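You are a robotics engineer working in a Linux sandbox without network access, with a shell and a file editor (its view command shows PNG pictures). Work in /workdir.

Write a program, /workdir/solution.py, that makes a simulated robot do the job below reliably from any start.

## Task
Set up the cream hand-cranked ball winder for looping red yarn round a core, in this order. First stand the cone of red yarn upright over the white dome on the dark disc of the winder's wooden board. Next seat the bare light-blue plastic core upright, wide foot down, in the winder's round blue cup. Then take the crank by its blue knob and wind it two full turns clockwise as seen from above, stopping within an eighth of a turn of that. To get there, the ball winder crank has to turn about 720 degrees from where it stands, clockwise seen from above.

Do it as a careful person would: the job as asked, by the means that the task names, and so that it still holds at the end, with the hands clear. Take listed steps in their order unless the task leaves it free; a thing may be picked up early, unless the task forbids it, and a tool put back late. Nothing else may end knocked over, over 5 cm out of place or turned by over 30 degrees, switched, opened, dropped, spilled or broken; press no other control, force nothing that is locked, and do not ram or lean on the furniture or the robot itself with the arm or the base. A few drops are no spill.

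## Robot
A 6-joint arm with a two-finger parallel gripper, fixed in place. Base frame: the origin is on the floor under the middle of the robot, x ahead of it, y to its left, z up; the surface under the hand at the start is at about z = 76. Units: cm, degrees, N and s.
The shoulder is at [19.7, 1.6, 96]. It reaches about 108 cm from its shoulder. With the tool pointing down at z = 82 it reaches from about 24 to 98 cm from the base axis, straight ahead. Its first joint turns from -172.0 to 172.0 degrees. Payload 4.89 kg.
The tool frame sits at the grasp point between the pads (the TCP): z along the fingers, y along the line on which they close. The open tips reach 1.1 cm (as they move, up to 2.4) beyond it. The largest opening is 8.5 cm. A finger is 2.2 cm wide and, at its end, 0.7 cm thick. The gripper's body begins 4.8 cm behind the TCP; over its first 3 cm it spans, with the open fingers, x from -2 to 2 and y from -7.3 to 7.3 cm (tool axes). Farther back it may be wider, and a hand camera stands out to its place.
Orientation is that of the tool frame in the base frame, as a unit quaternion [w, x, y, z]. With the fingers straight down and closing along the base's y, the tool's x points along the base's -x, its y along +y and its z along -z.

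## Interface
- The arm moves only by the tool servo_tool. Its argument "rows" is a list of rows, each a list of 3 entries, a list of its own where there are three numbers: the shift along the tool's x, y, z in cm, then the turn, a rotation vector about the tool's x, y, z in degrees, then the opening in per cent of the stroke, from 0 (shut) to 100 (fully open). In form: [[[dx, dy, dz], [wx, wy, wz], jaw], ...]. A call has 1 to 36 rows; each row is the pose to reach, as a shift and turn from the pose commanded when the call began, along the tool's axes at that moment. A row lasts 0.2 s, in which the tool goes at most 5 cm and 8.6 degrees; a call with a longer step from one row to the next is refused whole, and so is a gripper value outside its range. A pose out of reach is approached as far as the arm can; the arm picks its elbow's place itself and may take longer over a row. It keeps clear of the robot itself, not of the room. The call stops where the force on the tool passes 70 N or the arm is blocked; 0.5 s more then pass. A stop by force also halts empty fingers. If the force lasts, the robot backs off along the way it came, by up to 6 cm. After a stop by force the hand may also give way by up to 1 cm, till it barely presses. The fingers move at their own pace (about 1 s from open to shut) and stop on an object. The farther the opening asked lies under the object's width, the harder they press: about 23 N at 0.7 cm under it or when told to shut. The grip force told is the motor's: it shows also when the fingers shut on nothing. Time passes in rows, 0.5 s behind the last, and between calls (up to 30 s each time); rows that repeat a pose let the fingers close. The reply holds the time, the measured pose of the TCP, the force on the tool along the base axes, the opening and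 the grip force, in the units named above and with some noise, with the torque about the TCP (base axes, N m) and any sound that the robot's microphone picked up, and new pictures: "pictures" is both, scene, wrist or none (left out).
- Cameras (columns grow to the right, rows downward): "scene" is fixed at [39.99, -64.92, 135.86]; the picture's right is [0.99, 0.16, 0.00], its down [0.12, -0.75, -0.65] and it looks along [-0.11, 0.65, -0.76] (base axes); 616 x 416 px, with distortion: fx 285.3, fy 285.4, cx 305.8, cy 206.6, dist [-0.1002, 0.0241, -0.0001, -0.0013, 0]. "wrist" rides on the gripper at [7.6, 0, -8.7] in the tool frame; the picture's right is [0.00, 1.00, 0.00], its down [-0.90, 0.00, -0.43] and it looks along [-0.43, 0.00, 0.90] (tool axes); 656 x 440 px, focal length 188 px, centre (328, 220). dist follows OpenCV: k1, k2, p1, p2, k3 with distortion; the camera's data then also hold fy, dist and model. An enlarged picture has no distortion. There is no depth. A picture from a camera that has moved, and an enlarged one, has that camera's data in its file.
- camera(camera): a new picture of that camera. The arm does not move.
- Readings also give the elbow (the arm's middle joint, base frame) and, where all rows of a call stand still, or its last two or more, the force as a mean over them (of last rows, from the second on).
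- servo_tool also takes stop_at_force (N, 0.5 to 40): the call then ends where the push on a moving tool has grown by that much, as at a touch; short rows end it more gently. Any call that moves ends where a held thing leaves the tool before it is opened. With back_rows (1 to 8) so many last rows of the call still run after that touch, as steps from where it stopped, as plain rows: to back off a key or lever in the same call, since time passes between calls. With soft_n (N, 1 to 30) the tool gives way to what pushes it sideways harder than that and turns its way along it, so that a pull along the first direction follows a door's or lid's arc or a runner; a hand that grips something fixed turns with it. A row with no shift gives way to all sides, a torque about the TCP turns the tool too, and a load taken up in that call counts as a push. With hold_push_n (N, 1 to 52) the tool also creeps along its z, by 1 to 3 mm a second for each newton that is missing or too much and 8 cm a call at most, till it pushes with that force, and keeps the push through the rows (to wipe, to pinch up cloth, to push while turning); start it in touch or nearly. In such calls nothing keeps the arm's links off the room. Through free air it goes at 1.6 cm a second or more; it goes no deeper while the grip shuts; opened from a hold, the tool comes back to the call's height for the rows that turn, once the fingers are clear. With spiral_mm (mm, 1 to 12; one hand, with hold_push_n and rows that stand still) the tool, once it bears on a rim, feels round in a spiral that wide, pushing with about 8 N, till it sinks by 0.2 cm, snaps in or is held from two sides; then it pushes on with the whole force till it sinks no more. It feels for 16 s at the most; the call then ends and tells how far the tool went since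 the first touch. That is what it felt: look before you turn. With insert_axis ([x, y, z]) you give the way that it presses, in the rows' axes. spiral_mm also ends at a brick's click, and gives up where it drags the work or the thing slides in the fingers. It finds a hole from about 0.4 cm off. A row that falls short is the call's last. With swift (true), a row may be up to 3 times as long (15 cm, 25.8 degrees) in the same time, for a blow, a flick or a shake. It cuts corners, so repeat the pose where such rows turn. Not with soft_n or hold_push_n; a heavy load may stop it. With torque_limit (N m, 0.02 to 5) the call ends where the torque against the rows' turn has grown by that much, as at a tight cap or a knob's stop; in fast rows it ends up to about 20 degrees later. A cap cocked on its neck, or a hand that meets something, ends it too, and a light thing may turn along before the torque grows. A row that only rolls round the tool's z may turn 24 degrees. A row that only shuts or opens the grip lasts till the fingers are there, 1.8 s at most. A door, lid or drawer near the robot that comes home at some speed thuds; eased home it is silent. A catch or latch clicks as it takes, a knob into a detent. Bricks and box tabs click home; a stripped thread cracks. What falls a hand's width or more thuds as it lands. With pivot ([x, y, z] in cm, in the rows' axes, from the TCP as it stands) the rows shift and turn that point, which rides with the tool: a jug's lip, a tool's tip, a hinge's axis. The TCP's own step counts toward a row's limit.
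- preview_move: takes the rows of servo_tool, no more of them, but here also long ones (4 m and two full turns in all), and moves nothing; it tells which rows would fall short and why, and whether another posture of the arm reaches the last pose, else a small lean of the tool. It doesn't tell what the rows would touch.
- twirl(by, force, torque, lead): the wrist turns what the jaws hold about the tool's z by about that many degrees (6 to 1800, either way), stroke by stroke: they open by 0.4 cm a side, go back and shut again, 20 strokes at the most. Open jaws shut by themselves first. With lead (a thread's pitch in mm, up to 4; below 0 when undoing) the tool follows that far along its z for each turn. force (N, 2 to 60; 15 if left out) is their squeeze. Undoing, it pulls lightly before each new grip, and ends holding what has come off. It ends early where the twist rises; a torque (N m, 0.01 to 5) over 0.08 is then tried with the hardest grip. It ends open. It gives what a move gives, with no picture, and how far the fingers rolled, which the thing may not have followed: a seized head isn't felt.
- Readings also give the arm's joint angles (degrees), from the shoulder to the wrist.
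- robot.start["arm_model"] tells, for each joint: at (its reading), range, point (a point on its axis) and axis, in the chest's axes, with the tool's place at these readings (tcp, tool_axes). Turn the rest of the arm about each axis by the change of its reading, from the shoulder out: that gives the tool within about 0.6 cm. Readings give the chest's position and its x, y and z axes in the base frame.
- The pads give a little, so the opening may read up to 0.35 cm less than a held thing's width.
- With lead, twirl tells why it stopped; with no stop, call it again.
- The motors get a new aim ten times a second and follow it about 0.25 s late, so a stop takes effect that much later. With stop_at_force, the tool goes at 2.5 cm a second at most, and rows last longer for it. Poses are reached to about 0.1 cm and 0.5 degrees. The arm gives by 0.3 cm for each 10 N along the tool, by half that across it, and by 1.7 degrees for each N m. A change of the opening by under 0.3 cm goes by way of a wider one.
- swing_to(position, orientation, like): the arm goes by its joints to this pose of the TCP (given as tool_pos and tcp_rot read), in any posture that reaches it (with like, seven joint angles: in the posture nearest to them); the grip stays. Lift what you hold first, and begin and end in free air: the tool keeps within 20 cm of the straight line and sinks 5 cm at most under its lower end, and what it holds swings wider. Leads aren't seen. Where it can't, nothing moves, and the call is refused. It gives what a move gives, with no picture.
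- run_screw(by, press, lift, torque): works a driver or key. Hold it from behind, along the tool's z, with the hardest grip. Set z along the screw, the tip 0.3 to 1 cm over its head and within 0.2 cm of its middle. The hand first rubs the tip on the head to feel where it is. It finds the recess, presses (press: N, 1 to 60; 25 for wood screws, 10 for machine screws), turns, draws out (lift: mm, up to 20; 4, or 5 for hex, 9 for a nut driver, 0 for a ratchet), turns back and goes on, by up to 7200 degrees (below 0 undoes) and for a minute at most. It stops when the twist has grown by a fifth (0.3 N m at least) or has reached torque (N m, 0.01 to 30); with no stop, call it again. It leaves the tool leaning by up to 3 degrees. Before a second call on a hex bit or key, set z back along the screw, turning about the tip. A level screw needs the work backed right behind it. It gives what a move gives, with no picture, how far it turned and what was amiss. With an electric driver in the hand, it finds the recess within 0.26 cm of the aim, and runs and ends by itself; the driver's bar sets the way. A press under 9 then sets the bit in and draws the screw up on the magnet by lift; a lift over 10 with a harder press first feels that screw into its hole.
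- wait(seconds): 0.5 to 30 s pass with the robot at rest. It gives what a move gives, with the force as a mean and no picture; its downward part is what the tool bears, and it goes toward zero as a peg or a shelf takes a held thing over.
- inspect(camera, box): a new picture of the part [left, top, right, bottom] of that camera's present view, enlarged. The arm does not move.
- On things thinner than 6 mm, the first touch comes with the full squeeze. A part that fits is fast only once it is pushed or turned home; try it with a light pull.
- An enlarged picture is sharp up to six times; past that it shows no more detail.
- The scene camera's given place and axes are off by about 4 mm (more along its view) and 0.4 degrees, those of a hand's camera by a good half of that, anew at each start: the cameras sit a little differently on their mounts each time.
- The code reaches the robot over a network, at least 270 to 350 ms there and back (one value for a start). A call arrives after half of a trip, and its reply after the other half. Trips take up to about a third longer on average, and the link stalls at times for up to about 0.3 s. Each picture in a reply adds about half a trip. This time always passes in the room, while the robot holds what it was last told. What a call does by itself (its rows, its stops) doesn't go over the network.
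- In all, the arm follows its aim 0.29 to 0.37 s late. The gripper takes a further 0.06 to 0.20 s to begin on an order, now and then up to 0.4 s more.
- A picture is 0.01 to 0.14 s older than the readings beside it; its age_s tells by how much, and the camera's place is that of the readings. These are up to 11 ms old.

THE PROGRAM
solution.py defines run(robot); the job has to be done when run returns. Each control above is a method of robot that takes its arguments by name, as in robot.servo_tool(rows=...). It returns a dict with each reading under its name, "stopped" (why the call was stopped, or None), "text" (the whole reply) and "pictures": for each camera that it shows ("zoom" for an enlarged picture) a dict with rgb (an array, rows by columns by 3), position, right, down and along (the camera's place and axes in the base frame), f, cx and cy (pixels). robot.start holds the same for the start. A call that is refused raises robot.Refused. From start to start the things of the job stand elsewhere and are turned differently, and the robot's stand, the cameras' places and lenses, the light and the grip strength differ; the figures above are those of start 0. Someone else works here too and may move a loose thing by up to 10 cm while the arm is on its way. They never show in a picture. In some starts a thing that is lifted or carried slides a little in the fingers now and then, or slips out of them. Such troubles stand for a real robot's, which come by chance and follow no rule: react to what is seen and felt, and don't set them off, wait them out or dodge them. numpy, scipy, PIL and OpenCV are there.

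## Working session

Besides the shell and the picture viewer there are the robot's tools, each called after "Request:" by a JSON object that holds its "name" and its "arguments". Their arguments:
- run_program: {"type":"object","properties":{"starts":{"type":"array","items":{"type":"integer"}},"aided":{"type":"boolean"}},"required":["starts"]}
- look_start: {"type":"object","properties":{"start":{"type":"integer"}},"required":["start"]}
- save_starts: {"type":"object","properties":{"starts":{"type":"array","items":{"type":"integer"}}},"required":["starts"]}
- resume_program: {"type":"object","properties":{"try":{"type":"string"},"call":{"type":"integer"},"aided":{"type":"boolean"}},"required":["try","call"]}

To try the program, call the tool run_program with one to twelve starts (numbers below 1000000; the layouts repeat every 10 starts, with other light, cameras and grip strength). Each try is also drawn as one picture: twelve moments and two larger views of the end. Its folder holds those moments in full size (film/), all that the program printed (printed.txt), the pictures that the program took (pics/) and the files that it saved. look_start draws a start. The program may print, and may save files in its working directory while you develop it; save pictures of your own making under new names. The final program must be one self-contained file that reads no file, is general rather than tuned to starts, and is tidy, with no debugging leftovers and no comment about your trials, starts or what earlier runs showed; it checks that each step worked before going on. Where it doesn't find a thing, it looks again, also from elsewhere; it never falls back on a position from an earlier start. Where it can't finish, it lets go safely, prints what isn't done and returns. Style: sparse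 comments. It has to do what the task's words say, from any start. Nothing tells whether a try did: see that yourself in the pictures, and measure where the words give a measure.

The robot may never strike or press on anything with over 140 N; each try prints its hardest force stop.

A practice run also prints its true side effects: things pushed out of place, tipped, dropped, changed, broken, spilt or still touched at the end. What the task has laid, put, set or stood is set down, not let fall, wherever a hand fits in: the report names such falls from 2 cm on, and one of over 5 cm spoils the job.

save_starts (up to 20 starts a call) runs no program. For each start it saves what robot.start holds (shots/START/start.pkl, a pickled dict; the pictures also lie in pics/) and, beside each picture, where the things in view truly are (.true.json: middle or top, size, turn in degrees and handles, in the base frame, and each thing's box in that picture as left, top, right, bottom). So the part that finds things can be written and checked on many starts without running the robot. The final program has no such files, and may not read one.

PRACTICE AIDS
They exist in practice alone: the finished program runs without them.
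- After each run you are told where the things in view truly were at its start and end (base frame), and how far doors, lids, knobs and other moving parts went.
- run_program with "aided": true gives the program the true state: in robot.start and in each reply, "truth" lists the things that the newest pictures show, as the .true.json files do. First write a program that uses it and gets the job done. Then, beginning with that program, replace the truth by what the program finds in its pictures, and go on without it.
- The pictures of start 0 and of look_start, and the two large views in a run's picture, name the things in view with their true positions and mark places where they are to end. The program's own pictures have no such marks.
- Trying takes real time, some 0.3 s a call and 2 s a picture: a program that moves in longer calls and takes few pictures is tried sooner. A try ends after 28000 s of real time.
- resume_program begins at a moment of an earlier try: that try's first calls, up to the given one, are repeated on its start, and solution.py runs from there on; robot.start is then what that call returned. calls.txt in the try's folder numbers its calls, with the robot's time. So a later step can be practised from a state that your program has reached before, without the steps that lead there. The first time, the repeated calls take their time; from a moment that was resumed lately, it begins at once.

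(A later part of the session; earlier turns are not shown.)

```bash
cd /workdir; sed -n 800,1180p dev/main.py
```

```text
        cost = (space.crowding(poses, hand_balls(8.5), 5.0) - 40 * novelty + 15 * blocked + stray
                + 0.1 * norm(poses.p - arm.aim.p) + 0.02 * abs(arm.linkage.roll(poses) - arm.linkage.roll(arm.aim)))
        if np.isfinite(cost.min()):
            self.travel(poses[cost.argmin()], space)
        return self.look()

    def search_winder(self):
        arm, pictures = self.arm, self.robot.start['pictures']
        self.views.append(arm.shot(pictures['wrist']))
        winder = spot_winder([Shot(pictures['scene']), self.views[0]]) or spot_winder([Shot(pictures['scene'])])
        if winder:
            yield winder
        arm.glide(arm.aim.backed(max(TABLE + 50 - arm.aim.p[2], 0)))
        for azimuth in (-30, 0, 30, 60, -60):
            place = arm.linkage.shoulder * (1, 1, 0) + 50 * heading(azimuth) + (TABLE + 50) * UP
            shots = []
            for side in (90, 270):
                arm.glide(Pose(place, pointing_down(azimuth + side)))
                shots.append(arm.look())
            winder = spot_winder(shots)
            if winder:
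                yield winder

    def survey(self):
        """Finds the winder, measures it and sets the hand camera right by it."""
        for self.winder in self.search_winder():
            self.fresh, close = [], []
            for count, distance in enumerate((32, 32, 32, 20, 20, 32, 26, 32), 1):
                wide = self.look_at(self.winder.at((2, 5, 5) if distance > 25 else (3, 1, 6)), distance)
                marks = self.winder.cup.outline(1.0) + self.winder.disc.outline(1.0)
                if distance > 25:
                    marks += Body(DISC, self.winder.at((-7.2, 11.5, 8))).outline(1.5)
                close.append(self.arm.close_up(wide, marks))
                if count == 3:
                    self.winder = spot_winder(self.fresh) or self.winder
                if count >= 5 and self.measure_winder(close):
                    return
        raise Failure('the winder was not found')

    def measure_winder(self, close):
        rough = spot_winder(self.fresh)
        if rough is None:
            return False
        winder, mount = fit_winder(rough, close, (CUP, DISC))
        crank = spot_crank(winder, Evidence(close, enough=1.0))
        if crank is None:
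            return False
        winder, mount = fit_winder(winder._replace(crank=crank), close, (CUP, DISC, KNOB))
        self.arm.mount[:] = mount
        if min(Evidence(close).score(body) for body in (winder.cup, winder.knob)) < 0.6:
            self.arm.mount[:] = 0
            return False
        self.winder, self.first_crank = winder, winder.crank
        return True

    def locate(self, shape):
        """Places the thing from the fresh shots; also tells whether they show it well enough to be sure."""
        self.bodies.pop(shape, None)
        shots, others = self.fresh[-5:], self.others(shape)
        body = Evidence(shots, others).locate(shape, self.winder.origin) if shots else None
        if body:
            self.bodies[shape] = body
        return body, bool(body and Evidence(shots, others, enough=1.5).best([body]))

    def find(self, shape, place=None):
        """Looks for the thing at the place, then all round the winder. An unusual pose must be seen twice."""
        targets = [] if place is None else [place] * 3
        targets += [self.winder.at(radius * heading(angle) + (6, 0, 4))
                    for radius in (22, 36) for angle in (0, -100, 50, -50, 100)]
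        before, tries = None, 0
        while targets:
            body, sure = self.locate(shape)
            if sure and (body.tilt < 0.5 or before and body.distance(before) < 1.5):
                return body
            before, tries = body, (tries + 1) % 4 if body else 0
            self.look_at(body.centre if tries else targets.pop(0))
        raise Failure(f'the {shape.name} was not found')

    def is_seated(self, shape, seat):
        """Whether the thing stands on the seat, as seen from at least two sides."""
        ideal = Body(shape, seat)
        for _ in range(4):
            self.look_at(ideal.centre)
            if len(self.fresh) > 1:
                evidence = Evidence(self.fresh[-4:], self.others(shape), enough=0.45)
                body = evidence.best([evidence.refine(ideal, (0.7, 0.7, 0.7, 5, 5, 5))])
                if body and body.tilt < 6 and body.distance(ideal) < 1.1:
                    self.bodies[shape] = ideal
                    self.seated.add(shape)
                    return True
        self.seated.discard(shape)
        return False

    def recheck(self, body):
        """The body's place in a new shot, or None."""
        self.fresh = []
        shot = self.look()
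        for other in list(self.bodies.values()):
            evidence = Evidence([shot], self.others(other.shape))
            if other.shape != body.shape and evidence.score(other) < 0.6:
                self.bodies[other.shape] = evidence.track(other) or other
        seen = Evidence([shot], self.others(body.shape)).track(body)
        self.bodies[body.shape] = seen or body
        return seen

    # ------------------------------------------------------------ picking and placing

    def effort(self, poses, space, gap):
        """What speaks against working in these poses: obstacles, a leaning hand and a long roll of the wrist."""
        balls, linkage = hand_balls(gap), self.arm.linkage
        lean = np.degrees(np.arccos(np.clip(-poses.z[..., 2], -1, 1)))
        return (space.crowding(poses, balls) + 0.5 * space.crowding(poses.backed(HOVER), balls)
                + 0.05 * lean + (lean / 25) ** 2 + 100 * poses.R[..., 2, 1] ** 2
                + abs(linkage.roll(poses) - linkage.roll(self.arm.aim)) / 200)

    def choose_hold(self, body, seat):
        space, gap = self.space(body), 0.085 * body.shape.jaw
        poses = holds(body)
        cost = self.effort(poses, space, gap) + np.where(poses.z[..., 2] > -0.5, np.inf, 0)
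        cost += self.effort(holds(Body(body.shape, seat)), space, gap).min(1, keepdims=True)
        if cost.min() > 400:
            raise Failure(f'the {body.shape.name} is out of reach')
        return poses[np.unravel_index(cost.argmin(), cost.shape)]

    def pick(self, body, seat):
        arm, shape = self.arm, body.shape
        arm.set_jaw(shape.jaw)
        for _ in range(8):
            hold = self.choose_hold(body, seat)
            self.travel(hold.backed(HOVER), self.space())
            planned, body = body, self.recheck(body)
            if body is None:
                raise Setback(f'the {shape.name} is not where it was')
            if body.distance(planned) > 0.6:
                continue
            hold = hold.shifted(body.centre - planned.centre)
            arm.glide(hold.backed(HOVER))
            arm.settle()
            arrived = arm.glide(hold, step=0.5, stop_at_force=5)
            seen = self.recheck(body)
            if arrived and seen and seen.distance(body) < 0.7:
                break
            arm.glide(hold.backed(HOVER), step=1)
            body = seen or body
        else:
            raise Setback(f'the {shape.name} does not stay in place')
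        arm.set_jaw(0.0)
        if abs(arm.gap - shape.width) > 0.6:
            raise Setback(f'the {shape.name} is not gripped properly')
        arm.take(self.bodies.pop(shape))

    def lift(self):
        """Lifts the held thing a little; if it slides in the fingers, sets it back for a new grip."""
        arm = self.arm
        start, gripped = arm.aim, arm.held
        arm.glide(start.backed(MARGIN), step=0.8)
        self.check_load()
        if gripped.foot @ gripped.axis - arm.held.foot @ arm.held.axis > 1.2:
            arm.glide(start, step=0.3, stop_at_force=4)
            self.release()
            raise Setback(f'the {gripped.shape.name} slid in the fingers')

    def check_load(self):
        """Measures how the held thing sits between the fingers."""
        arm = self.arm
        wide = arm.look()
        expected, pose = arm.held.in_room(arm.pose), arm.pose
        shot, others = arm.close_up(wide, expected.outline(1.5)), self.others(expected.shape)
        evidence, sight = Evidence([shot], others), Sight(shot, expected, shot.hidden(others))
        hanging = np.degrees(np.arctan2(np.cross(expected.axis, UP) @ pose.R[:, 1], expected.axis[2]))
        angles = (-10, 10, *np.linspace(0, hanging, 1 + int(abs(hanging) / 10)))
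        trials = [expected.moved(-slide * UP, turn(pose.R[:, 1], angle), pose.p)
                  for angle in angles for slide in (0, 1, 2)]
        trials = [evidence.refine(body, (0.4, 0.2, 0.5, 0.1, 4, 0.1), pose.R, pose.p) for body in trials]
        seen = max(trials, key=lambda body: sight.support(body) * evidence.score(body) ** 4)
        if evidence.score(seen) > 0.7:
            arm.take(seen)

    def carry(self, end, space):
        arm = self.arm
        arm.glide(*space.route(arm.aim, end, arm.balls), step=1.5)

    def choose_setting(self, seat, space):
        poses = settings(self.arm.held, seat)
        cost = self.effort(poses, space, 0.085 * self.arm.held.shape.jaw)
        if cost.min() > 400:
            raise Setback('the seat is out of reach')
        return poses[cost.argmin()]

    def lower(self, setting, target, clearance):
        """Lets the held thing down over the target till it touches; False if it bears on the seat's rim."""
        arm = self.arm
        if not arm.glide(setting.shifted((clearance + 0.7) * UP), step=0.5, stop_at_force=4):
            return False
        arm.settle()
        miss = (target - arm.held.in_room(arm.pose).foot) * (1, 1, 0)
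        arm.glide(arm.aim.shifted(miss))
        touched = not arm.glide(setting.shifted(miss - 1.5 * UP), step=0.3, stop_at_force=4)
        return touched and arm.held.in_room(arm.pose).foot[2] < target[2] + 0.95

    def place(self, seat, clearance):
        """Sets the held thing down on the seat, which lies `clearance` under what surrounds it, and lets go."""
        arm, space = self.arm, self.space()
        above = (clearance + MARGIN) * UP
        for radius in (0.0, 0.4, 0.75):
            # The grip is checked once more beside the seat, where the thing stands out from its background.
            beside = self.choose_setting(seat, space).shifted(above + 9 * heading(np.arange(0, 360, 20)))
            crowding = space.crowding(beside, arm.balls)
            self.carry(beside[np.argmin(crowding + 0.2 * norm(beside.p - arm.aim.p))], space)
            self.check_load()
            setting = self.choose_setting(seat, space)
            self.carry(setting.shifted(above), space)
            for offset in [0.0, *radius * heading(np.arange(0, 360, 45))] if radius else [0.0]:
                if self.lower(setting.shifted(offset), seat + offset, clearance):
                    return self.release()
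            arm.glide(arm.aim.shifted((setting.p + above - arm.aim.p) * UP), step=0.8)
        raise Setback(f'the {arm.held.shape.name} does not go into its seat')

    def release(self):
        arm = self.arm
        body = self.bodies[arm.held.shape] = arm.held.in_room(arm.pose)
        arm.set_jaw(body.shape.jaw)
        arm.glide(arm.aim.backed(HOVER), step=1)

    def stand(self, shape, seat, clearance):
        """Fetches the thing and stands it on the seat, beginning again after a slip or a miss."""
        place = None
        for _ in range(9):
            try:
                if shape in self.bodies:
                    place = self.bodies[shape].centre
                self.pick(self.find(shape, place), seat)
                self.lift()
                self.place(seat, clearance)
                self.fresh = []
                if self.is_seated(shape, seat):
                    return
                print(f'Trying again: the {shape.name} is not standing in its seat.')
            except Setback as setback:
                print(f'Trying again: {setback}.')
                if isinstance(setback, Slip):
                    place = np.append(setback.body.centre[:2], self.winder.origin[2] + 4)
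                self.let_go()
                self.fresh = []
        raise Failure(f'the {shape.name} could not be put in place')

    def let_go(self):
        """Sets down what the hand holds on a free spot of the table, and lifts the open hand clear."""
        arm = self.arm
        if arm.held:
            try:
                self.park()
            except Setback as setback:
                print(f'While putting down: {setback}.')
        arm.set_jaw(max(arm.jaw, 75.0, min(arm.gap / 0.085 + 25, 100.0)))
        arm.glide(arm.aim.backed(np.clip(self.winder.origin[2] + 24 - arm.aim.p[2], 1, 12)), step=1)
        self.robot.wait(seconds=2)

    def park(self):
        space = self.space()
        spots = self.winder.at(*corners(np.arange(0, 31, 5), np.arange(-30, 31, 5), (0,)))
        room = np.min([space.room(spots + shift + 2 * UP) for shift in 5 * heading(np.arange(0, 360, 30))], 0)
        spot = spots[np.argmin(norm(spots - self.arm.aim.p) + 200 * (room < 1.9))]
        setting = self.choose_setting(spot, space)
        self.carry(setting.shifted(MARGIN * UP), space)
        self.arm.glide(setting.shifted(-2 * UP), step=0.3, stop_at_force=4)
        self.release()

    # ------------------------------------------------------------ cranking

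    @property
    def wound(self):
        return 0.0 if self.first_crank is None else self.first_crank - self.winder.crank

    def read_crank(self):
        """The crank's angle in a new shot."""
        self.fresh = []
        self.look()
        for _ in range(4):
            crank = spot_crank(self.winder, Evidence(self.fresh[-1:], self.others(KNOB)))
            if crank is not None:
                return crank
            self.look_at(self.winder.at((-7.2, 11.5, 8)), 26.0)
        raise Failure('the crank knob was not found')

    def choose_stroke(self, sweep, space):
        """Poses along the longest free arc; the hand turns with the crank, as the knob does not spin."""
        angles = self.winder.crank - np.linspace(0, sweep, 2 + int(abs(sweep) / 5))
        arcs = Pose(self.winder.knob_foot(angles) + KNOB.grip * UP, pointing_down(angles + [[180], [0]]))
        rolls = self.arm.linkage.roll(arcs)
        free = space.crowding(arcs, hand_balls(KNOB.width)[[1, 2, 4, 5, 6, 7, 8, 9]], 1.0) < 0.05
        lengths = np.cumprod(free & (abs(rolls - rolls[:, :1] - np.linspace(0, sweep, len(angles))) < 90), 1).sum(1)
        if lengths.max() < 2:
            raise Failure('there is no room to turn the crank')
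        return arcs[lengths.argmax(), :lengths.max()], angles[:lengths.max()]

    def stroke(self, sweep):
        arm, space = self.arm, self.space(self.winder.knob)
        arc, angles = self.choose_stroke(sweep, space)
        self.travel(arc[0].backed(HOVER), space)
        arm.settle()
        if not arm.glide(arc[0], step=0.5, stop_at_force=6):
            raise Setback('the hand met something above the knob')
        arm.settle()
        arm.set_jaw(0.0)
        if abs(arm.gap - KNOB.width) > 0.6:
            raise Setback('the knob is not gripped properly')
        try:
            if not arm.follow(arc[1:], stop_at_force=25):
                raise Setback('the crank resists')
        finally:
            self.winder = self.winder._replace(crank=angles[np.argmin(norm(arc.R[..., 0] - arm.pose.R[:, 0]))])

    def wind(self):
        arm, setbacks = self.arm, 0
        arm.set_jaw(KNOB.jaw)
        for _ in range(12):
            self.winder = self.winder._replace(crank=self.winder.crank + wrap(self.read_crank() - self.winder.crank))
            left = WINDING - self.wound
            if abs(left) < 15:
                return
            if setbacks > 3:
                break
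            try:
                self.stroke(left)
            except Setback as setback:
                print(f'Trying again: {setback}.')
                setbacks += 1
            arm.set_jaw(KNOB.jaw)
            arm.glide(arm.aim.backed(HOVER), step=1.2)
        raise Failure(f'the crank has turned {self.wound:.0f} degrees')

    # ------------------------------------------------------------ the whole

    def set_up(self):
        for shape in (BLUE_CONE, RED_CONE, CORE):
            self.locate(shape)
        for _ in range(2):
            self.stand(RED_CONE, self.winder.cone_seat, DOME.length)
            self.stand(CORE, self.winder.core_seat, CUP_DEPTH)
            if self.is_seated(RED_CONE, self.winder.cone_seat):
                return
        raise Failure('the red cone has left its seat')

    def confirm(self):
        """Takes the hand clear and checks that cone and core are still in place."""
        self.fresh = []
        for shape, seat in ((RED_CONE, self.winder.cone_seat), (CORE, self.winder.core_seat)):
            if not self.is_seated(shape, seat):
                raise Failure(f'the {shape.name} has left its seat')

    def undone(self):
        steps = (('stand the red cone over the dome', RED_CONE in self.seated),
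                 ('seat the core in the cup', CORE in self.seated),
                 ('wind the crank two turns', abs(self.wound - WINDING) < 45))
        return '; '.join(step for step, done in steps if not done) or 'the last check'


def run(robot):
    job = Job(robot)
    try:
        job.survey()
        job.set_up()
        job.wind()
        job.confirm()
        print(f'Done: the crank has turned {job.wound:.0f} degrees.')
    except (Failure, robot.Refused) as failure:
        print(f'Stopped: {failure}. Not done: {job.undone()}.')
        try:
            if job.winder:
                job.let_go()
        except (Failure, robot.Refused) as trouble:
            print(f'The hand could not be taken clear: {trouble}.')
```

```bash
cd /workdir; cat dev/wrap.py dev/drop.py dev/ed.py dev/sum.py dev/t11.py; cat dev/fake.py; cat dev/replay.py; cat dev/t9.py
```

```text
# ================= dev wrapper (aided runs only) =================
import time as _time, traceback as _tb, pickle as _pk
_LOG = open('log.txt', 'w'); _T = {}; _S = {'n': 0, 'shots': []}
def _log(*a):
    print(*a, file=_LOG, flush=True)
def _r(v, k=2): return np.round(v, k).tolist()
def _note(T):
    for t in T or []:
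        if t['name']=='ball winder chuck' and 'top' in t: _T['cup']=np.array(t['top']); _T['yaw']=t['yaw']
        if t['name']=='ball winder cone seat': _T['seat']=np.array(t['top'])
        if t['name']=='ball winder crank': _T['knob']=np.array(t['handles'][0]); _T['now']=t['now']
        if t['name']=='ball winder core': _T['core']=(np.array(t['centre']), t['tilt'])
    cones=[t for t in T or [] if t['name']=='small yarn cone']
    for t in cones:
        if 'yaw' in _T:
            _T['red cone' if abs((t['yaw']-_T['yaw']+180)%360-180)>1 else 'blue cone']=(np.array(t['centre']), t['tilt'])
def _err(b):
    if b is None: return None
    t=_T.get(b.shape.name)
    return f'{b.shape.name} c={_r(b.centre,1)} tilt={b.tilt:.1f}' + (f' ERR={_r(b.centre-t[0])} truetilt={t[1]}' if t else '')
def _patch(cls, name, after):
    f = getattr(cls, name)
    def g(self, *a, **k):
        t0=_time.process_time(); r = f(self, *a, **k); after(self, r, _time.process_time()-t0, *a, **k); return r
    setattr(cls, name, g)
class _Robot:
    def __init__(s, r): s.r=r; s.start=r.start; s.Refused=r.Refused; _note(r.start.get('truth'))
    def __getattr__(s, n):
        def f(**k):
            r=getattr(s.r,n)(**k); _S['n']+=1; _note(r.get('truth'))
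            extra=[l for l in r['text'].split('\n') if 'heard' in l or 'reach' in l]
            if r.get('stopped') or extra: _log('   call',_S['n'],'t',r.get('clock'),r.get('stopped'),extra,r.get('tool_pos'),r.get('wrist_force'),'gap',r.get('finger_gap'))
            return r
        return f
def _shot(self, r, dt, picture):
    r.index=len(_S['shots']); r.raw=picture['rgb']; _S['shots'].append((_S['n'], {k:v for k,v in picture.items() if k!='rgb'}, self.pose.p, self.pose.R, self.gap, self.mount.copy(), dict(_T)))
_patch(Arm,'shot',_shot)
def _az(R): return f'az={np.degrees(np.arctan2(R[1,0],R[0,0])):.0f} lean={np.degrees(np.arccos(min(1,-R[2,2]))):.0f}'
_patch(Job,'look_at',lambda s,r,dt,t,*a:_log('look_at',_r(t,0),'from',_r(s.arm.pose.p,0),_az(s.arm.pose.R),'shot',r.index,'call',_S['n'],f'cpu {dt:.1f}'))
_patch(Job,'measure_winder',lambda s,r,dt,c:_log('winder',r,'cup',_r(s.winder.core_seat-_T['cup']),'seat',_r(s.winder.cone_seat-_T['seat']),'knob',_r(s.winder.knob.centre-_T['knob']),'mount',_r(s.arm.mount),'scores',_r([Evidence(c).score(b) for b in (s.winder.cup,s.winder.knob)]),f'cpu {dt:.1f}'))
_patch(Job,'locate',lambda s,r,dt,sh,*a:s.fresh and _log('locate',sh.name,[x.index for x in s.fresh[-5:]],_err(r[0]),r[1],_S.get('best'),_S.get('best2'),f'cpu {dt:.1f}'))
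def _best(s,r,dt,bodies,*a): _S['body']=r; _S['best2']=_S.get('best'); _S['best']=_r(sorted([s.score(b) for b in bodies])[::-1][:4])
_patch(Evidence,'best',_best)
_patch(Job,'recheck',lambda s,r,dt,b:_log('recheck call',_S['n'],_err(r),_S.get('best'),f'cpu {dt:.1f}'))
_patch(Job,'is_seated',lambda s,r,dt,*a:_log('is_seated',r,_S.get('best'),_err(_S.get('body'))))
_patch(Job,'choose_hold',lambda s,r,dt,*a:_log('hold',_r(r.p,1),_az(r.R),f'cpu {dt:.1f}'))
_patch(Job,'choose_setting',lambda s,r,dt,*a:_log('setting',_r(r.p,1),_az(r.R)))
_patch(Job,'pick',lambda s,r,dt,*a:_log('picked call',_S['n'],'gap',s.arm.gap,s.arm.reading['grasp_force'],'held',_r(s.arm.held.foot),_r(s.arm.held.axis,3)))
_patch(Job,'check_load',lambda s,r,dt:_log('load call',_S['n'],_r(s.arm.held.foot),_r(s.arm.held.axis,3),_err(s.arm.held.in_room(s.arm.pose)),_S.get('best'),'gap',s.arm.gap))
_patch(Space,'route',lambda s,r,dt,st,*a:_log('  route',_r(st.p,0),[_r(k.p,0) for k in r],f'cpu {dt:.1f}'))
_rel=Job.release
def _release(s):
    _log('release call',_S['n'],'foot',_r(s.arm.held.in_room(s.arm.pose).foot),'F',s.arm.reading['wrist_force'],'t',s.arm.reading['clock']); return _rel(s)
Job.release=_release
_patch(Job,'read_crank',lambda s,r,dt:_log('crank call',_S['n'],round(r,1),'expected',round(float(s.winder.crank),1),'now',_T.get('now'),f'cpu {dt:.1f}'))
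_patch(Job,'choose_stroke',lambda s,r,dt,*a:_log('stroke',_r(r[1][[0,-1]],0),_az(r[0].R[0]),'roll',_r(s.arm.linkage.roll(r[0])[[0,-1]],0)))
_print=print
def print(*a,**k):
    _print(*a,**k)
    if 'file' not in k: _print('PRINT',*a,file=_LOG,flush=True)
_run=run
def run(robot):
    try: _run(_Robot(robot))
    except Exception: _log(_tb.format_exc()); raise
    finally: _pk.dump(_S['shots'],open('shots.pkl','wb'))

# ---- injected drops (development only)
import random as _random
_D={}
_carry=Job.carry
def _carry2(self,end,space):
    arm=self.arm; name=arm.held.shape.name
    if 'rng' not in _D: _D['rng']=_random.Random(int(abs(arm.mount[0])*1e7))
    rng=_D['rng']; n=_D.setdefault(name,[0,rng.choice((1,1,2)) if name in DROP else 99]); n[0]+=1
    if n[0]!=n[1]: return _carry(self,end,space)
    follow=arm.follow
    def f(poses,**o):
        k=rng.randint(2,len(poses.p)); follow(poses[:k],**o)
        held=arm.held; _log('INJECT',name,'carry',n[0],'row',k,'of',len(poses.p),'foot',_r(held.in_room(arm.pose).foot,1))
        more=poses[k:k+4] if k<len(poses.p) else poses[k-1:k]
        arm.held=None; arm.jaw=min(100,(arm.gap+1.2)/0.085); follow(more); arm.jaw=0.0
        arm.held=held; arm.send([[[0,0,0],[0,0,0],0]]*2)
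    arm.follow=f
    try: _carry(self,end,space)
    finally: del arm.follow
Job.carry=_carry2
DROP=('red cone','core')
class Ed:
    def __init__(s,path='dev/main.py'): s.path=path; s.s=open(path).read()
    def sub(s,a,b,new):
        assert s.s.count(a)==1,(a,s.s.count(a)); i=s.s.index(a); j=s.s.index(b,i); s.s=s.s[:i]+new+s.s[j:]
    def rep(s,a,b):
        assert s.s.count(a)==1,(a,s.s.count(a)); s.s=s.s.replace(a,b)
    def save(s): open(s.path,'w').write(s.s)
import sys,re,glob
for d in sys.argv[1:]:
    print('==',d)
    for l in open(d+'/log.txt'):
        if re.match(r'INJECT|PRINT|Traceback|\w+Error|hold|is_seated False|winder False',l) or l.startswith('   call') and 'as was asked' not in l or l.startswith('locate') and ' True ' in l and 'tilt=0.0 ' not in l:
            l=re.sub(r'stopped in row \d+: |; the commanded[^[]*| cpu [\d.]+','',l.strip())
            print('  ',l[:150])
import sys; sys.path.insert(0,'dev')
from replay import *
def scene(run,upto=None):
    S=load(run); 
    if upto: S=[s for s in S if s.n<=upto]
    st=pickle.load(open(f'shots/{int(run.split("start")[1])%40}/start.pkl','rb'))
    W=true_winder(S[-1].T); views=[s for s in S if not s.zoom]
    return S,st,W,views
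if __name__=='__main__':
    ims=[]
    for run,upto in (('012_start30',40),('012_start31',None),('012_start35',None)):
        S,st,W,views=scene(run,upto)
        blue=true_body(S[-1].T,BLUE_CONE); core=true_body(S[-1].T,CORE)
        red=Evidence(views[-2:],[W.cup,W.knob,blue,core]).locate(RED_CONE,W.origin)
        solids=W.solids()+blue.outline()+core.outline()
        sp=Space(Linkage(st),W.origin,solids,red.outline(.5),views[-5:])
        h=(sp.distance==0).sum(-1); im=cv2.applyColorMap(np.clip(h*14,0,255).astype(np.uint8),cv2.COLORMAP_JET); im=cv2.resize(im,None,fx=4,fy=4,interpolation=0)
        cv2.polylines(im,[cv2.convexHull(np.rint(((red.outline()[0]-sp.corner)[:,1::-1]+.5)*4).astype(np.int32))],True,(255,255,255))
        ims.append(im[40:460,140:560])
    S=load('012_start35')
    for n in (53,59):
        ims.append([s for s in S if s.n==n][-1].raw[:,:,::-1])
    v=scene('012_start30',40)[3][-1]; m=v.raw.copy(); m[v.mask['vivid']]=(255,0,255); ims.append(m[:,:,::-1])
    sheet(ims,'/tmp/a.png',h=420,cols=3)
"""Kinematic stand-in robot with a flat-colour renderer, to shake out code paths offline."""
import sys,pickle,time,os; sys.path.insert(0,'dev')
import numpy as np, cv2
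from scipy.spatial.transform import Rotation
import main as M, truth
class Refused(Exception): pass
class Fake:
    Refused=Refused
    def __init__(s,n,hook=None):
        st=pickle.load(open(f'shots/{n}/start.pkl','rb')); t={}
        for k in range(n%10,40,10): truth.parse(truth.things(k),t)
        s.t=t; s.w=M.Winder(np.append(t['cup'][:2],76),t['yaw']-180,t['yaw']-90); s.c0=s.w.crank
        s.b={sh:M.Body(sh,np.append(t[k][:2],76)) for sh,k in ((M.RED_CONE,'red'),(M.BLUE_CONE,'blue'),(M.CORE,'core'))}
        s.pose=M.Pose(np.array(st['tool_pos']),Rotation.from_quat(np.roll(st['tcp_rot'],-1)).as_matrix()); s.gap=8.5; s.held=None; s.knob=False; s.clock=0; s.hook=hook
        s.L=M.Linkage(st); s.start=dict(st); s.start['pictures']=dict(st['pictures'],wrist=s.pic()); s.start['truth']=s.truth()
    def truth(s):
        T=[dict(name='ball winder chuck',top=s.w.core_seat,yaw=s.t['yaw']),dict(name='ball winder cone seat',top=s.w.cone_seat),dict(name='ball winder crank',handles=[s.w.knob.centre],now=s.c0-s.w.crank)]
        for sh,b in s.b.items(): T.append(dict(name='ball winder core' if sh==M.CORE else 'small yarn cone',centre=b.centre,tilt=round(b.tilt),yaw=s.t['yaw']+(20 if sh==M.RED_CONE else 0)))
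        return T
    def pic(s,box=None):
        R=s.pose.R; al=R@M.unit(np.array([-.43,0,.9])); p=dict(position=s.pose.p+R@[7.6,0,-8.7],right=R[:,1],down=np.cross(al,R[:,1]),along=al,f=188.,cx=328.,cy=220.)
        W,H=656,440
        if box:
            k=min(656/(box[2]-box[0]),440/(box[3]-box[1])); p.update(f=188*k,cx=(328-box[0])*k,cy=(220-box[1])*k); W,H=int((box[2]-box[0])*k),int((box[3]-box[1])*k)
        im=np.full((H,W,3),100,np.uint8); p['rgb']=im; sh=M.Shot(p); so=s.w.solids()
        blue=(85,115,160)
        items=[([so[0]],(215,185,125)),([so[5]],(90,90,90)),([so[6]],(235,232,225)),([so[1]],(235,232,225)),([so[2]],(235,232,225)),([so[4]],blue)]
        bs=sorted([s.w.knob,*s.b.values()],key=lambda b:-M.norm(b.centre-p['position']))
        items+=[(b.outline(),(200,70,40) if b.shape==M.RED_CONE else blue) for b in bs]
        for parts,col in items:
            for h in sh.hulls(parts): cv2.fillConvexPoly(im,h,col,cv2.LINE_8,3)
        im[sh.cover([s.pose.place(b) for b in M.finger_boxes(s.gap+.6)])]=25
        return p
    def reply(s,stopped=None,pictures=None):
        r=dict(stopped=stopped,text='',clock=round(s.clock,1),tool_pos=s.pose.p.tolist(),tcp_rot=np.roll(Rotation.from_matrix(s.pose.R).as_quat(),1).tolist(),finger_gap=s.gap,grasp_force=0,wrist_force=[0,0,0],truth=s.truth())
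        if pictures: r['pictures']={'wrist':s.pic()}
        return r
    def floor(s,b):
        for seat in (s.w.cone_seat,s.w.core_seat):
            if M.norm((b.foot-seat)[:2])<.5: return seat[2]
        return 76
    def servo_tool(s,rows,pictures=None,stop_at_force=None):
        assert 0<len(rows)<=36
        p0=s.pose
        for d,w,j in rows:
            n=M.Pose(p0.p+p0.R@d,p0.R@Rotation.from_rotvec(w,degrees=True).as_matrix()); s.clock+=.2
            assert M.norm(n.p-s.pose.p)<=5 and np.degrees(Rotation.from_matrix(n.R.T@s.pose.R).magnitude())<=8.6
            assert abs(s.L.roll(n)-s.L.roll(s.pose))<30
            s.pose=n
            if j>0: s.gap=.085*j; s.held=None; s.knob=False
            elif not s.held and not s.knob:
                s.gap=0
                for sh,b in s.b.items():
                    if M.norm(b.foot+b.axis*sh.grip-n.p)<2: s.held=b.in_tool(n); s.gap=sh.width
                if M.norm(s.w.knob.centre-n.p)<2: s.knob=True; s.gap=2.3
            if s.knob:
                a=n.p-s.w.at((-7.2,11.5,0)); s.w=s.w._replace(crank=s.w.crank+M.wrap(np.degrees(np.arctan2(a[1],a[0]))-s.w.crank))
            if s.held:
                b=s.b[s.held.shape]=s.held.in_room(n)
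                if stop_at_force and b.foot[2]<s.floor(b): return s.reply('the force on the tool changed by as much as was asked')
            if s.hook and s.hook(s): s.held=None; s.gap=0; return s.reply('the held thing left the tool')
        return s.reply(None,pictures)
    def inspect(s,camera,box): return dict(s.reply(),pictures={'zoom':s.pic(box)})
    def wait(s,seconds): return s.reply()
def lying(shape,xy,az):
    r0,r1=(4.29,3.1) if shape.length>12 else (2.88,1.6)
    ax=M.unit(M.heading(az)-M.UP*(r0-r1)/(15 if shape.length>12 else 8.2)); b=M.Body(shape,np.append(xy,0)-ax*shape.length/2,ax)
    return b.moved(M.UP*(76-np.vstack(b.outline())[:,2].min()))
def go(n,hook=None):
    g={}; src=open('dev/main.py').read()+open('dev/wrap.py').read().replace("'log.txt'","'/tmp/log.txt'").replace("'shots.pkl'","'/tmp/shots.pkl'")
    exec(compile(src,'sol','exec'),g); f=Fake(n,hook); t=time.time(); g['run'](f)
    print(n,'cone',np.round(f.b[M.RED_CONE].foot-f.w.cone_seat,2),'core',np.round(f.b[M.CORE].foot-f.w.core_seat,2),'crank',round(f.c0-f.w.crank),'clock',round(f.clock),'cpu',round(time.time()-t))
if __name__=='__main__':
    for n in sys.argv[1:]: go(int(n))
import sys,pickle,glob; sys.path.insert(0,'dev')
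from main import *
def load(run):
    S=pickle.load(open(f'runs/{run}/shots.pkl','rb')); F=sorted([f for f in glob.glob(f'runs/{run}/pics/*.png') if 'scene' not in f],key=lambda f:int(f.split('/')[-1].split('_')[0]))
    assert len(S)==len(F),(len(S),len(F))
    out=[]; mount=S[-1][5].copy()
    for (n,pic,p,R,gap,m,T),f in zip(S,F):
        pic=dict(pic,rgb=cv2.imread(f)[:,:,::-1].copy()); pose=Pose(p,R)
        sh=Shot(pic,mount,[pose.place(b) for b in finger_boxes(gap)]); sh.raw=pic['rgb']; sh.T=T; sh.pose=pose; sh.zoom='zoom' in f; sh.n=n; out.append(sh)
    return out
def true_winder(T):
    return Winder(np.append(T['cup'][:2],76),T['yaw']-180,T['yaw']-90-T.get('now',0))
def true_body(T,shape):
    return Body(shape,T[shape.name][0]-UP*shape.length/2)
def draw(sh,bodies,colour=None,k=3,pad=25):
    im=sh.raw[:,:,::-1].copy(); im=cv2.resize(im,None,fx=k,fy=k,interpolation=cv2.INTER_CUBIC)
    if colour:
        for q in sh.border(colour)[0]: cv2.circle(im,tuple(np.round((q+.5)*k-.5).astype(int).tolist()),1,(255,0,255),-1)
    pts=[]
    for b in bodies:
        for part in b.outline():
            uv=(sh.project(part)+.5)*k-.5; pts.append(uv)
            cv2.polylines(im,[cv2.convexHull(np.round(uv*8).astype(np.int32))],True,(0,255,0),1,cv2.LINE_AA,3)
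    pts=np.vstack(pts); lo=np.maximum(pts.min(0)-pad,0).astype(int); hi=(pts.max(0)+pad).astype(int)
    return im[lo[1]:hi[1],lo[0]:hi[0]]
def sheet(ims,path,h=330,cols=5):
    ims=[cv2.resize(i,None,fx=h/max(i.shape[:2]),fy=h/max(i.shape[:2]),interpolation=cv2.INTER_AREA) if i.size else np.zeros((9,9,3),np.uint8) for i in ims]
    W=np.zeros((h*((len(ims)+cols-1)//cols)+2,h*cols+2,3),np.uint8)
    for k,i in enumerate(ims): W[h*(k//cols):h*(k//cols)+i.shape[0],h*(k%cols):h*(k%cols)+i.shape[1]]=i
    cv2.imwrite(path,W)
import sys,re,time; sys.path.insert(0,'dev')
from replay import *
class A:
    take=Arm.take
    def look(s): return s.sh
    def close_up(s,w,p): return s.sh
class J:
    def others(s,shape): return s.o
rng=np.random.default_rng(0)
for run in sys.argv[1:]:
    S=load(run); W=true_winder(S[-1].T); print(run)
    held=None
    for line in open(f'runs/{run}/log.txt'):
        if line.startswith('picked'):
            a,b=[np.array(eval(x)) for x in re.findall(r'\[[^]]*\]',line)]; held=Body(CORE if ' gap 3' in line else RED_CONE,a,unit(b))
        if line.startswith('load call'):
            n=int(line.split()[2]); sh=[s for s in S if s.n==n][-1]
            j=J(); j.arm=A(); j.arm.sh=sh; j.arm.pose=sh.pose
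            j.o=[b for b in [W.cup,W.knob,true_body(sh.T,RED_CONE),true_body(S[-1].T,BLUE_CONE)] if b.shape!=held.shape]
            out=[]; t0=time.time()
            for sl,an in ((0,0),(.5,0),(1.5,0),(0,4),(0,-8),(1,12)):
                j.arm.held=held.in_room(sh.pose).moved(sl*UP,turn(sh.pose.R[:,1],an),sh.pose.p).in_tool(sh.pose)
                Job.check_load(j); d=j.arm.held.in_room(sh.pose).foot-held.in_room(sh.pose).foot
                out.append(f'{norm(d[:2]):.2f}/{d[2]:+.1f}')
            print('  ',held.shape.name[:4],n,*out,round((time.time()-t0)/6,1))
```

```bash
cd /workdir; cp dev/main.py solution.py; cp dev/main.py dev/main_v1.py
```

```text
(no output)
```

Request:
{"name": "run_program", "arguments": {"starts": [100,101]}}

```text
start 100: the program ran to its end; ended at 478 s after 170 calls; force stops 0; side effects: none; picture: runs/013_start100/film.png
truly, at the start (base frame, cm): small yarn cone middle [38.2, -30.7, 84.7], turned -135.0 degrees; ball winder cone seat top [66.1, -29.3, 77.8], turned 135.0 degrees; ball winder core middle [88.9, -27.5, 80.7], turned 82.0 degrees; ball winder chuck top [56.0, -22.1, 81.4], turned 135.0 degrees; ball winder crank middle [61.5, -6.4, 82.3], turned to 0.0 degrees (shut 0.0, open 360.0); ball winder guide arm middle [45.9, -16.3, 86.8], turned to 0.0 degrees (shut 0.0, open 75.0); ball winder chuck middle [56.0, -22.1, 81.1], turned to 0.0 degrees (shut 0.0, open 360.0)
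truly, at the end (base frame, cm): small yarn cone middle [66.0, -29.1, 86.5], turned -88.0 degrees; ball winder cone seat top [66.1, -29.3, 77.8], turned 135.0 degrees; ball winder core middle [56.1, -21.9, 86.1], turned -43.0 degrees; ball winder chuck top [56.0, -22.1, 81.4], turned 135.0 degrees; ball winder crank middle [61.4, -6.2, 82.3], turned to 717.6 degrees (shut 0.0, open 360.0); ball winder guide arm middle [45.9, -16.3, 86.8], turned to 0.0 degrees (shut 0.0, open 75.0); ball winder chuck middle [56.0, -22.1, 81.1], turned to 2870.3 degrees (shut 0.0, open 360.0); small yarn cone middle [47.9, -36.6, 84.7], turned 135.0 degrees; spool winder guide arm middle [54.4, -59.4, 89.0], turned to 0.0 degrees (shut 0.0, open 75.0)
truly, parts that move: ball winder crank turns from 0 (shut) to 360 (open) degrees: 0 at the start, -1.8 to 717.6 on the way, 717.6 at the end; ball winder guide arm turns from 0 (shut) to 75 (open) degrees: 0 at the start, 0 to 0 on the way, 0 at the end; ball winder chuck turns from 0 (shut) to 360 (open) degrees: 0 at the start, -7.3 to 2870.3 on the way, 2870.3 at the end; spool winder guide arm turns from 0 (shut) to 75 (open) degrees: 0 at the start, 0 to 0 on the way, 0 at the end; spool winder run key slides from 0 (shut) to 2 (open) mm: -0 at the start, -0 to -0 on the way, -0 at the end; counter zero key slides from 0 (shut) to 2 (open) mm: -0 at the start, -0 to -0 on the way, -0 at the end; spool winder chuck turns from 0 (shut) to 360 (open) degrees: -0 at the start, -0 to -0 on the way, -0 at the end
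Trying again: the core slipped out.
Done: the crank has turned 718 degrees.

start 101: the program ran to its end; ended at 348 s after 120 calls; force stops 0; side effects: none; picture: runs/013_start101/film.png
truly, at the start (base frame, cm): small yarn cone middle [36.1, -77.2, 84.7], turned 2.0 degrees; ball winder cone seat top [57.5, -49.0, 77.8], turned 180.0 degrees; ball winder core middle [83.9, -24.4, 80.7], turned 117.0 degrees; ball winder chuck top [45.2, -51.0, 81.4], turned 180.0 degrees; ball winder crank middle [38.0, -36.0, 82.3], turned to 0.0 degrees (shut 0.0, open 360.0); ball winder guide arm middle [34.0, -54.0, 86.8], turned to 0.0 degrees (shut 0.0, open 75.0); ball winder chuck middle [45.2, -51.0, 81.1], turned to 0.0 degrees (shut 0.0, open 360.0); small yarn cone middle [55.0, -60.7, 84.8], turned 180.0 degrees
truly, at the end (base frame, cm): small yarn cone middle [57.3, -48.9, 86.5], turned 32.0 degrees; ball winder cone seat top [57.5, -49.0, 77.8], turned 180.0 degrees; ball winder core middle [45.3, -51.1, 86.1], turned 140.0 degrees; ball winder chuck top [45.2, -51.0, 81.4], turned 180.0 degrees; ball winder crank middle [37.9, -36.0, 82.3], turned to 718.8 degrees (shut 0.0, open 360.0); ball winder guide arm middle [34.0, -54.0, 86.8], turned to 0.0 degrees (shut 0.0, open 75.0); ball winder chuck middle [45.2, -51.0, 81.1], turned to 2875.3 degrees (shut 0.0, open 360.0); small yarn cone middle [55.0, -60.7, 84.8], turned 180.0 degrees
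truly, parts that move: ball winder crank turns from 0 (shut) to 360 (open) degrees: 0 at the start, 0 to 718.8 on the way, 718.8 at the end; ball winder guide arm turns from 0 (shut) to 75 (open) degrees: 0 at the start, 0 to 0 on the way, 0 at the end; ball winder chuck turns from 0 (shut) to 360 (open) degrees: 0 at the start, 0 to 2875.3 on the way, 2875.3 at the end; spool winder guide arm turns from 0 (shut) to 75 (open) degrees: 0 at the start, 0 to 0 on the way, 0 at the end; spool winder run key slides from 0 (shut) to 2 (open) mm: -0 at the start, -0 to -0 on the way, -0 at the end; counter zero key slides from 0 (shut) to 2 (open) mm: -0 at the start, -0 to -0 on the way, -0 at the end; spool winder chuck turns from 0 (shut) to 360 (open) degrees: -0 at the start, -0 to -0 on the way, -0 at the end
Done: the crank has turned 718 degrees.
```

View /workdir/runs/013_start100/film.png

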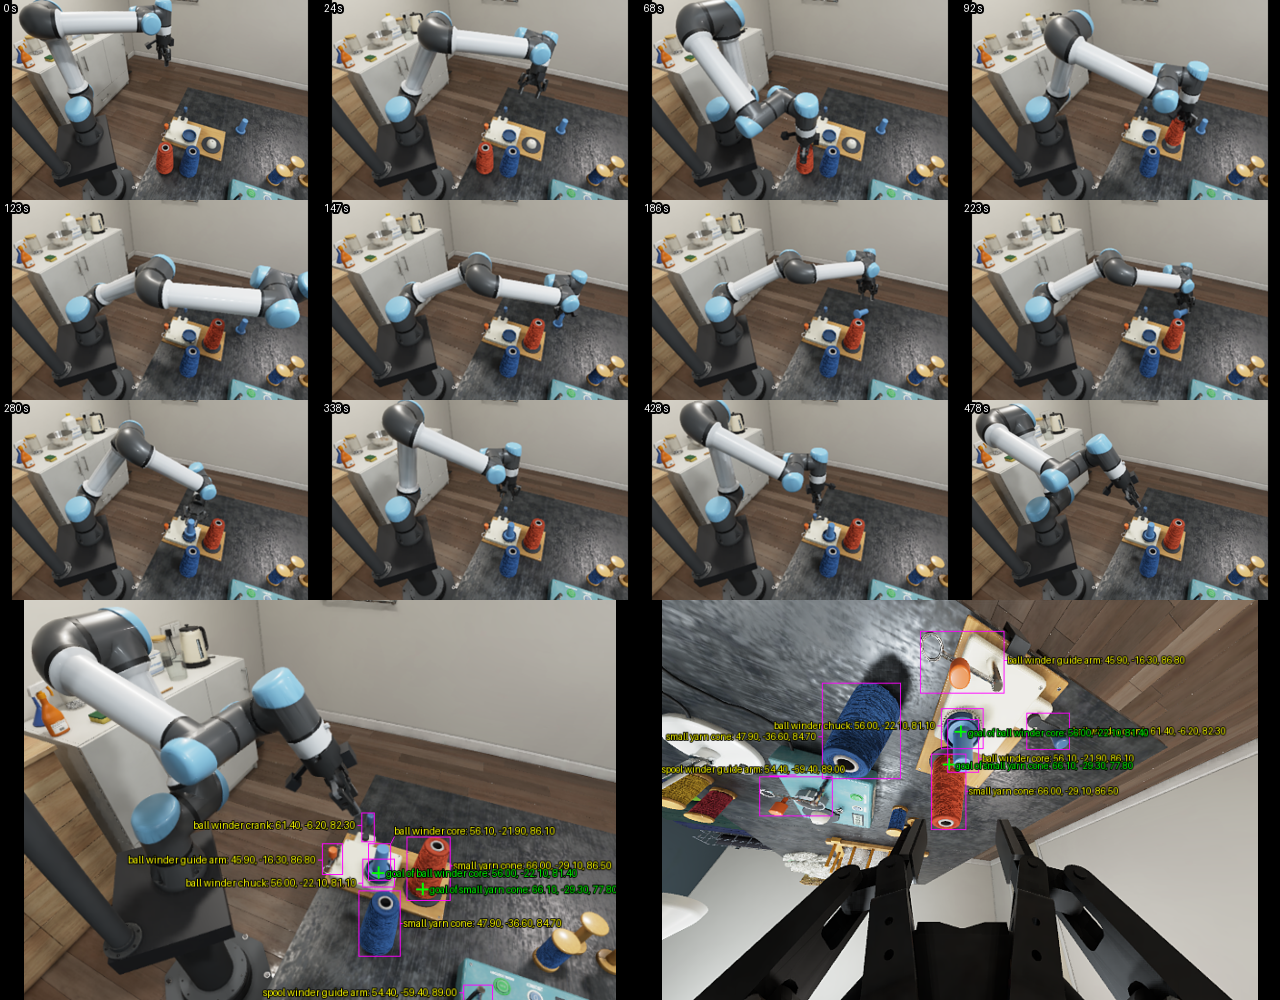

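```bash
cd /workdir; python dev/sum.py runs/012_start30 runs/012_start31 runs/012_start33 runs/012_start35
```

```text
== runs/012_start30
   hold [38.1, -30.6, 90.0] az=15 lean=0
   INJECT red cone carry 1 row 28 of 33 foot [58.2, -29.6, 84.7]
   PRINT Trying again: the red cone slipped out.
   locate red cone [15, 16] red cone c=[61.1, -42.3, 79.5] tilt=93.4 ERR=[-0.06, -0.13, 0.02] truetilt=94 True [0.91] [0.91, 0.9, 0.9, 0.44]
   locate red cone [15, 16, 17] red cone c=[61.2, -42.3, 79.5] tilt=93.2 ERR=[-0.02, -0.13, 0.01] truetilt=94 True [0.89] [0.89, 0.89, 0.88, 0.88]
   hold [64.2, -46.7, 79.2] az=118 lean=29
   hold [64.2, -46.5, 79.3] az=119 lean=29
   hold [64.2, -46.6, 79.3] az=-60 lean=33
   PRINT Trying again: there is no way within reach.
   call 55 t 151.9 None ['out of reach, approached as far as the arm can: row 3 (row 3: joint 3 at its end (1 is at the shoulder); short by 0.8 cm and 0.
   PRINT Stopped: out of reach. Not done: stand the red cone over the dome; seat the core in the cup; wind the crank two turns.
   call 56 t 153.1 None ['out of reach, approached as far as the arm can: row 1 (row 1: joint 3 at its end (1 is at the shoulder); short by 0.6 cm and 0.
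   PRINT The hand could not be taken clear: out of reach.
== runs/012_start31
   hold [36.2, -77.2, 90.0] az=-165 lean=0
   INJECT red cone carry 2 row 2 of 12 foot [64.1, -53.7, 82.9]
   PRINT Trying again: the red cone slipped out.
   locate red cone [17, 18] red cone c=[75.6, -59.1, 79.6] tilt=94.5 ERR=[0.35, -0.12, 0.13] truetilt=94 True [0.8] [0.8, 0.8, 0.79, 0.39]
   locate red cone [17, 18, 19] red cone c=[75.3, -59.0, 79.7] tilt=93.9 ERR=[-0.01, -0.0, 0.21] truetilt=94 True [0.85] [0.85, 0.85, 0.84, 0.47]
   PRINT Stopped: the red cone is out of reach. Not done: stand the red cone over the dome; seat the core in the cup; wind the crank two turns.
== runs/012_start33
   hold [38.4, -32.3, 90.0] az=30 lean=0
   INJECT red cone carry 1 row 7 of 16 foot [46.7, -32.5, 80.4]
   PRINT Trying again: the red cone slipped out.
   hold [47.7, -32.4, 90.0] az=-105 lean=0
   hold [82.1, -28.7, 83.3] az=45 lean=0
   hold [79.8, -36.9, 83.3] az=45 lean=0
   INJECT core carry 2 row 8 of 8 foot [55.9, -22.2, 85.4]
   PRINT Trying again: the core slipped out.
   locate core [33, 34] core c=[66.3, -22.1, 80.9] tilt=118.1 ERR=[-0.07, -0.15, 0.1] truetilt=118 True [0.93] [0.93, 0.93, 0.81, 0.72]
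   hold [68.2, -23.3, 80.0] az=-40 lean=48
   hold [67.2, -22.8, 79.5] az=-40 lean=57
   hold [67.3, -22.9, 79.8] az=-40 lean=57
   hold [67.2, -22.9, 79.7] az=-41 lean=58
   hold [68.1, -23.3, 79.9] az=-40 lean=48
   hold [67.2, -22.8, 79.5] az=-41 lean=58
   hold [67.6, -23.1, 79.6] az=-41 lean=58
   hold [67.1, -22.9, 79.5] az=-39 lean=58
   PRINT Trying again: the core does not stay in place.
   call 132 t 328.5 None ['out of reach, approached as far as the arm can: row 6 (row 6: joint 3 at its end (1 is at the shoulder); short by 0.9 cm and 0
   PRINT Stopped: out of reach. Not done: seat the core in the cup; wind the crank two turns.
   call 133 t 329.7 None ['out of reach, approached as far as the arm can: row 1 (row 1: joint 3 at its end (1 is at the shoulder); short by 0.7 cm and 0
   PRINT The hand could not be taken clear: out of reach.
== runs/012_start35
   hold [40.4, -36.6, 90.1] az=60 lean=0
   INJECT red cone carry 2 row 8 of 9 foot [66.1, -29.3, 83.3]
   PRINT Trying again: the red cone slipped out.
   locate red cone [17, 18] red cone c=[66.2, -29.2, 86.7] tilt=0.2 ERR=[0.01, -0.1, 0.24] truetilt=0 True [0.9] [0.9, 0.9, 0.89, 0.72]
   hold [66.2, -29.2, 92.0] az=-74 lean=0
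   call 95 t 198.1 the held thing left the tool[] [68.34, -32.03, 102.3] [-0.1, 0.5, 0.8] gap 1.79
   PRINT Trying again: the red cone slipped out.
   locate red cone [27, 28] red cone c=[76.0, -47.1, 79.8] tilt=93.6 ERR=[-0.07, -0.01, 0.27] truetilt=94 True [0.87] [0.87, 0.35, 0.33, 0.26]
   PRINT Stopped: the red cone is out of reach. Not done: stand the red cone over the dome; seat the core in the cup; wind the crank two turns.
```

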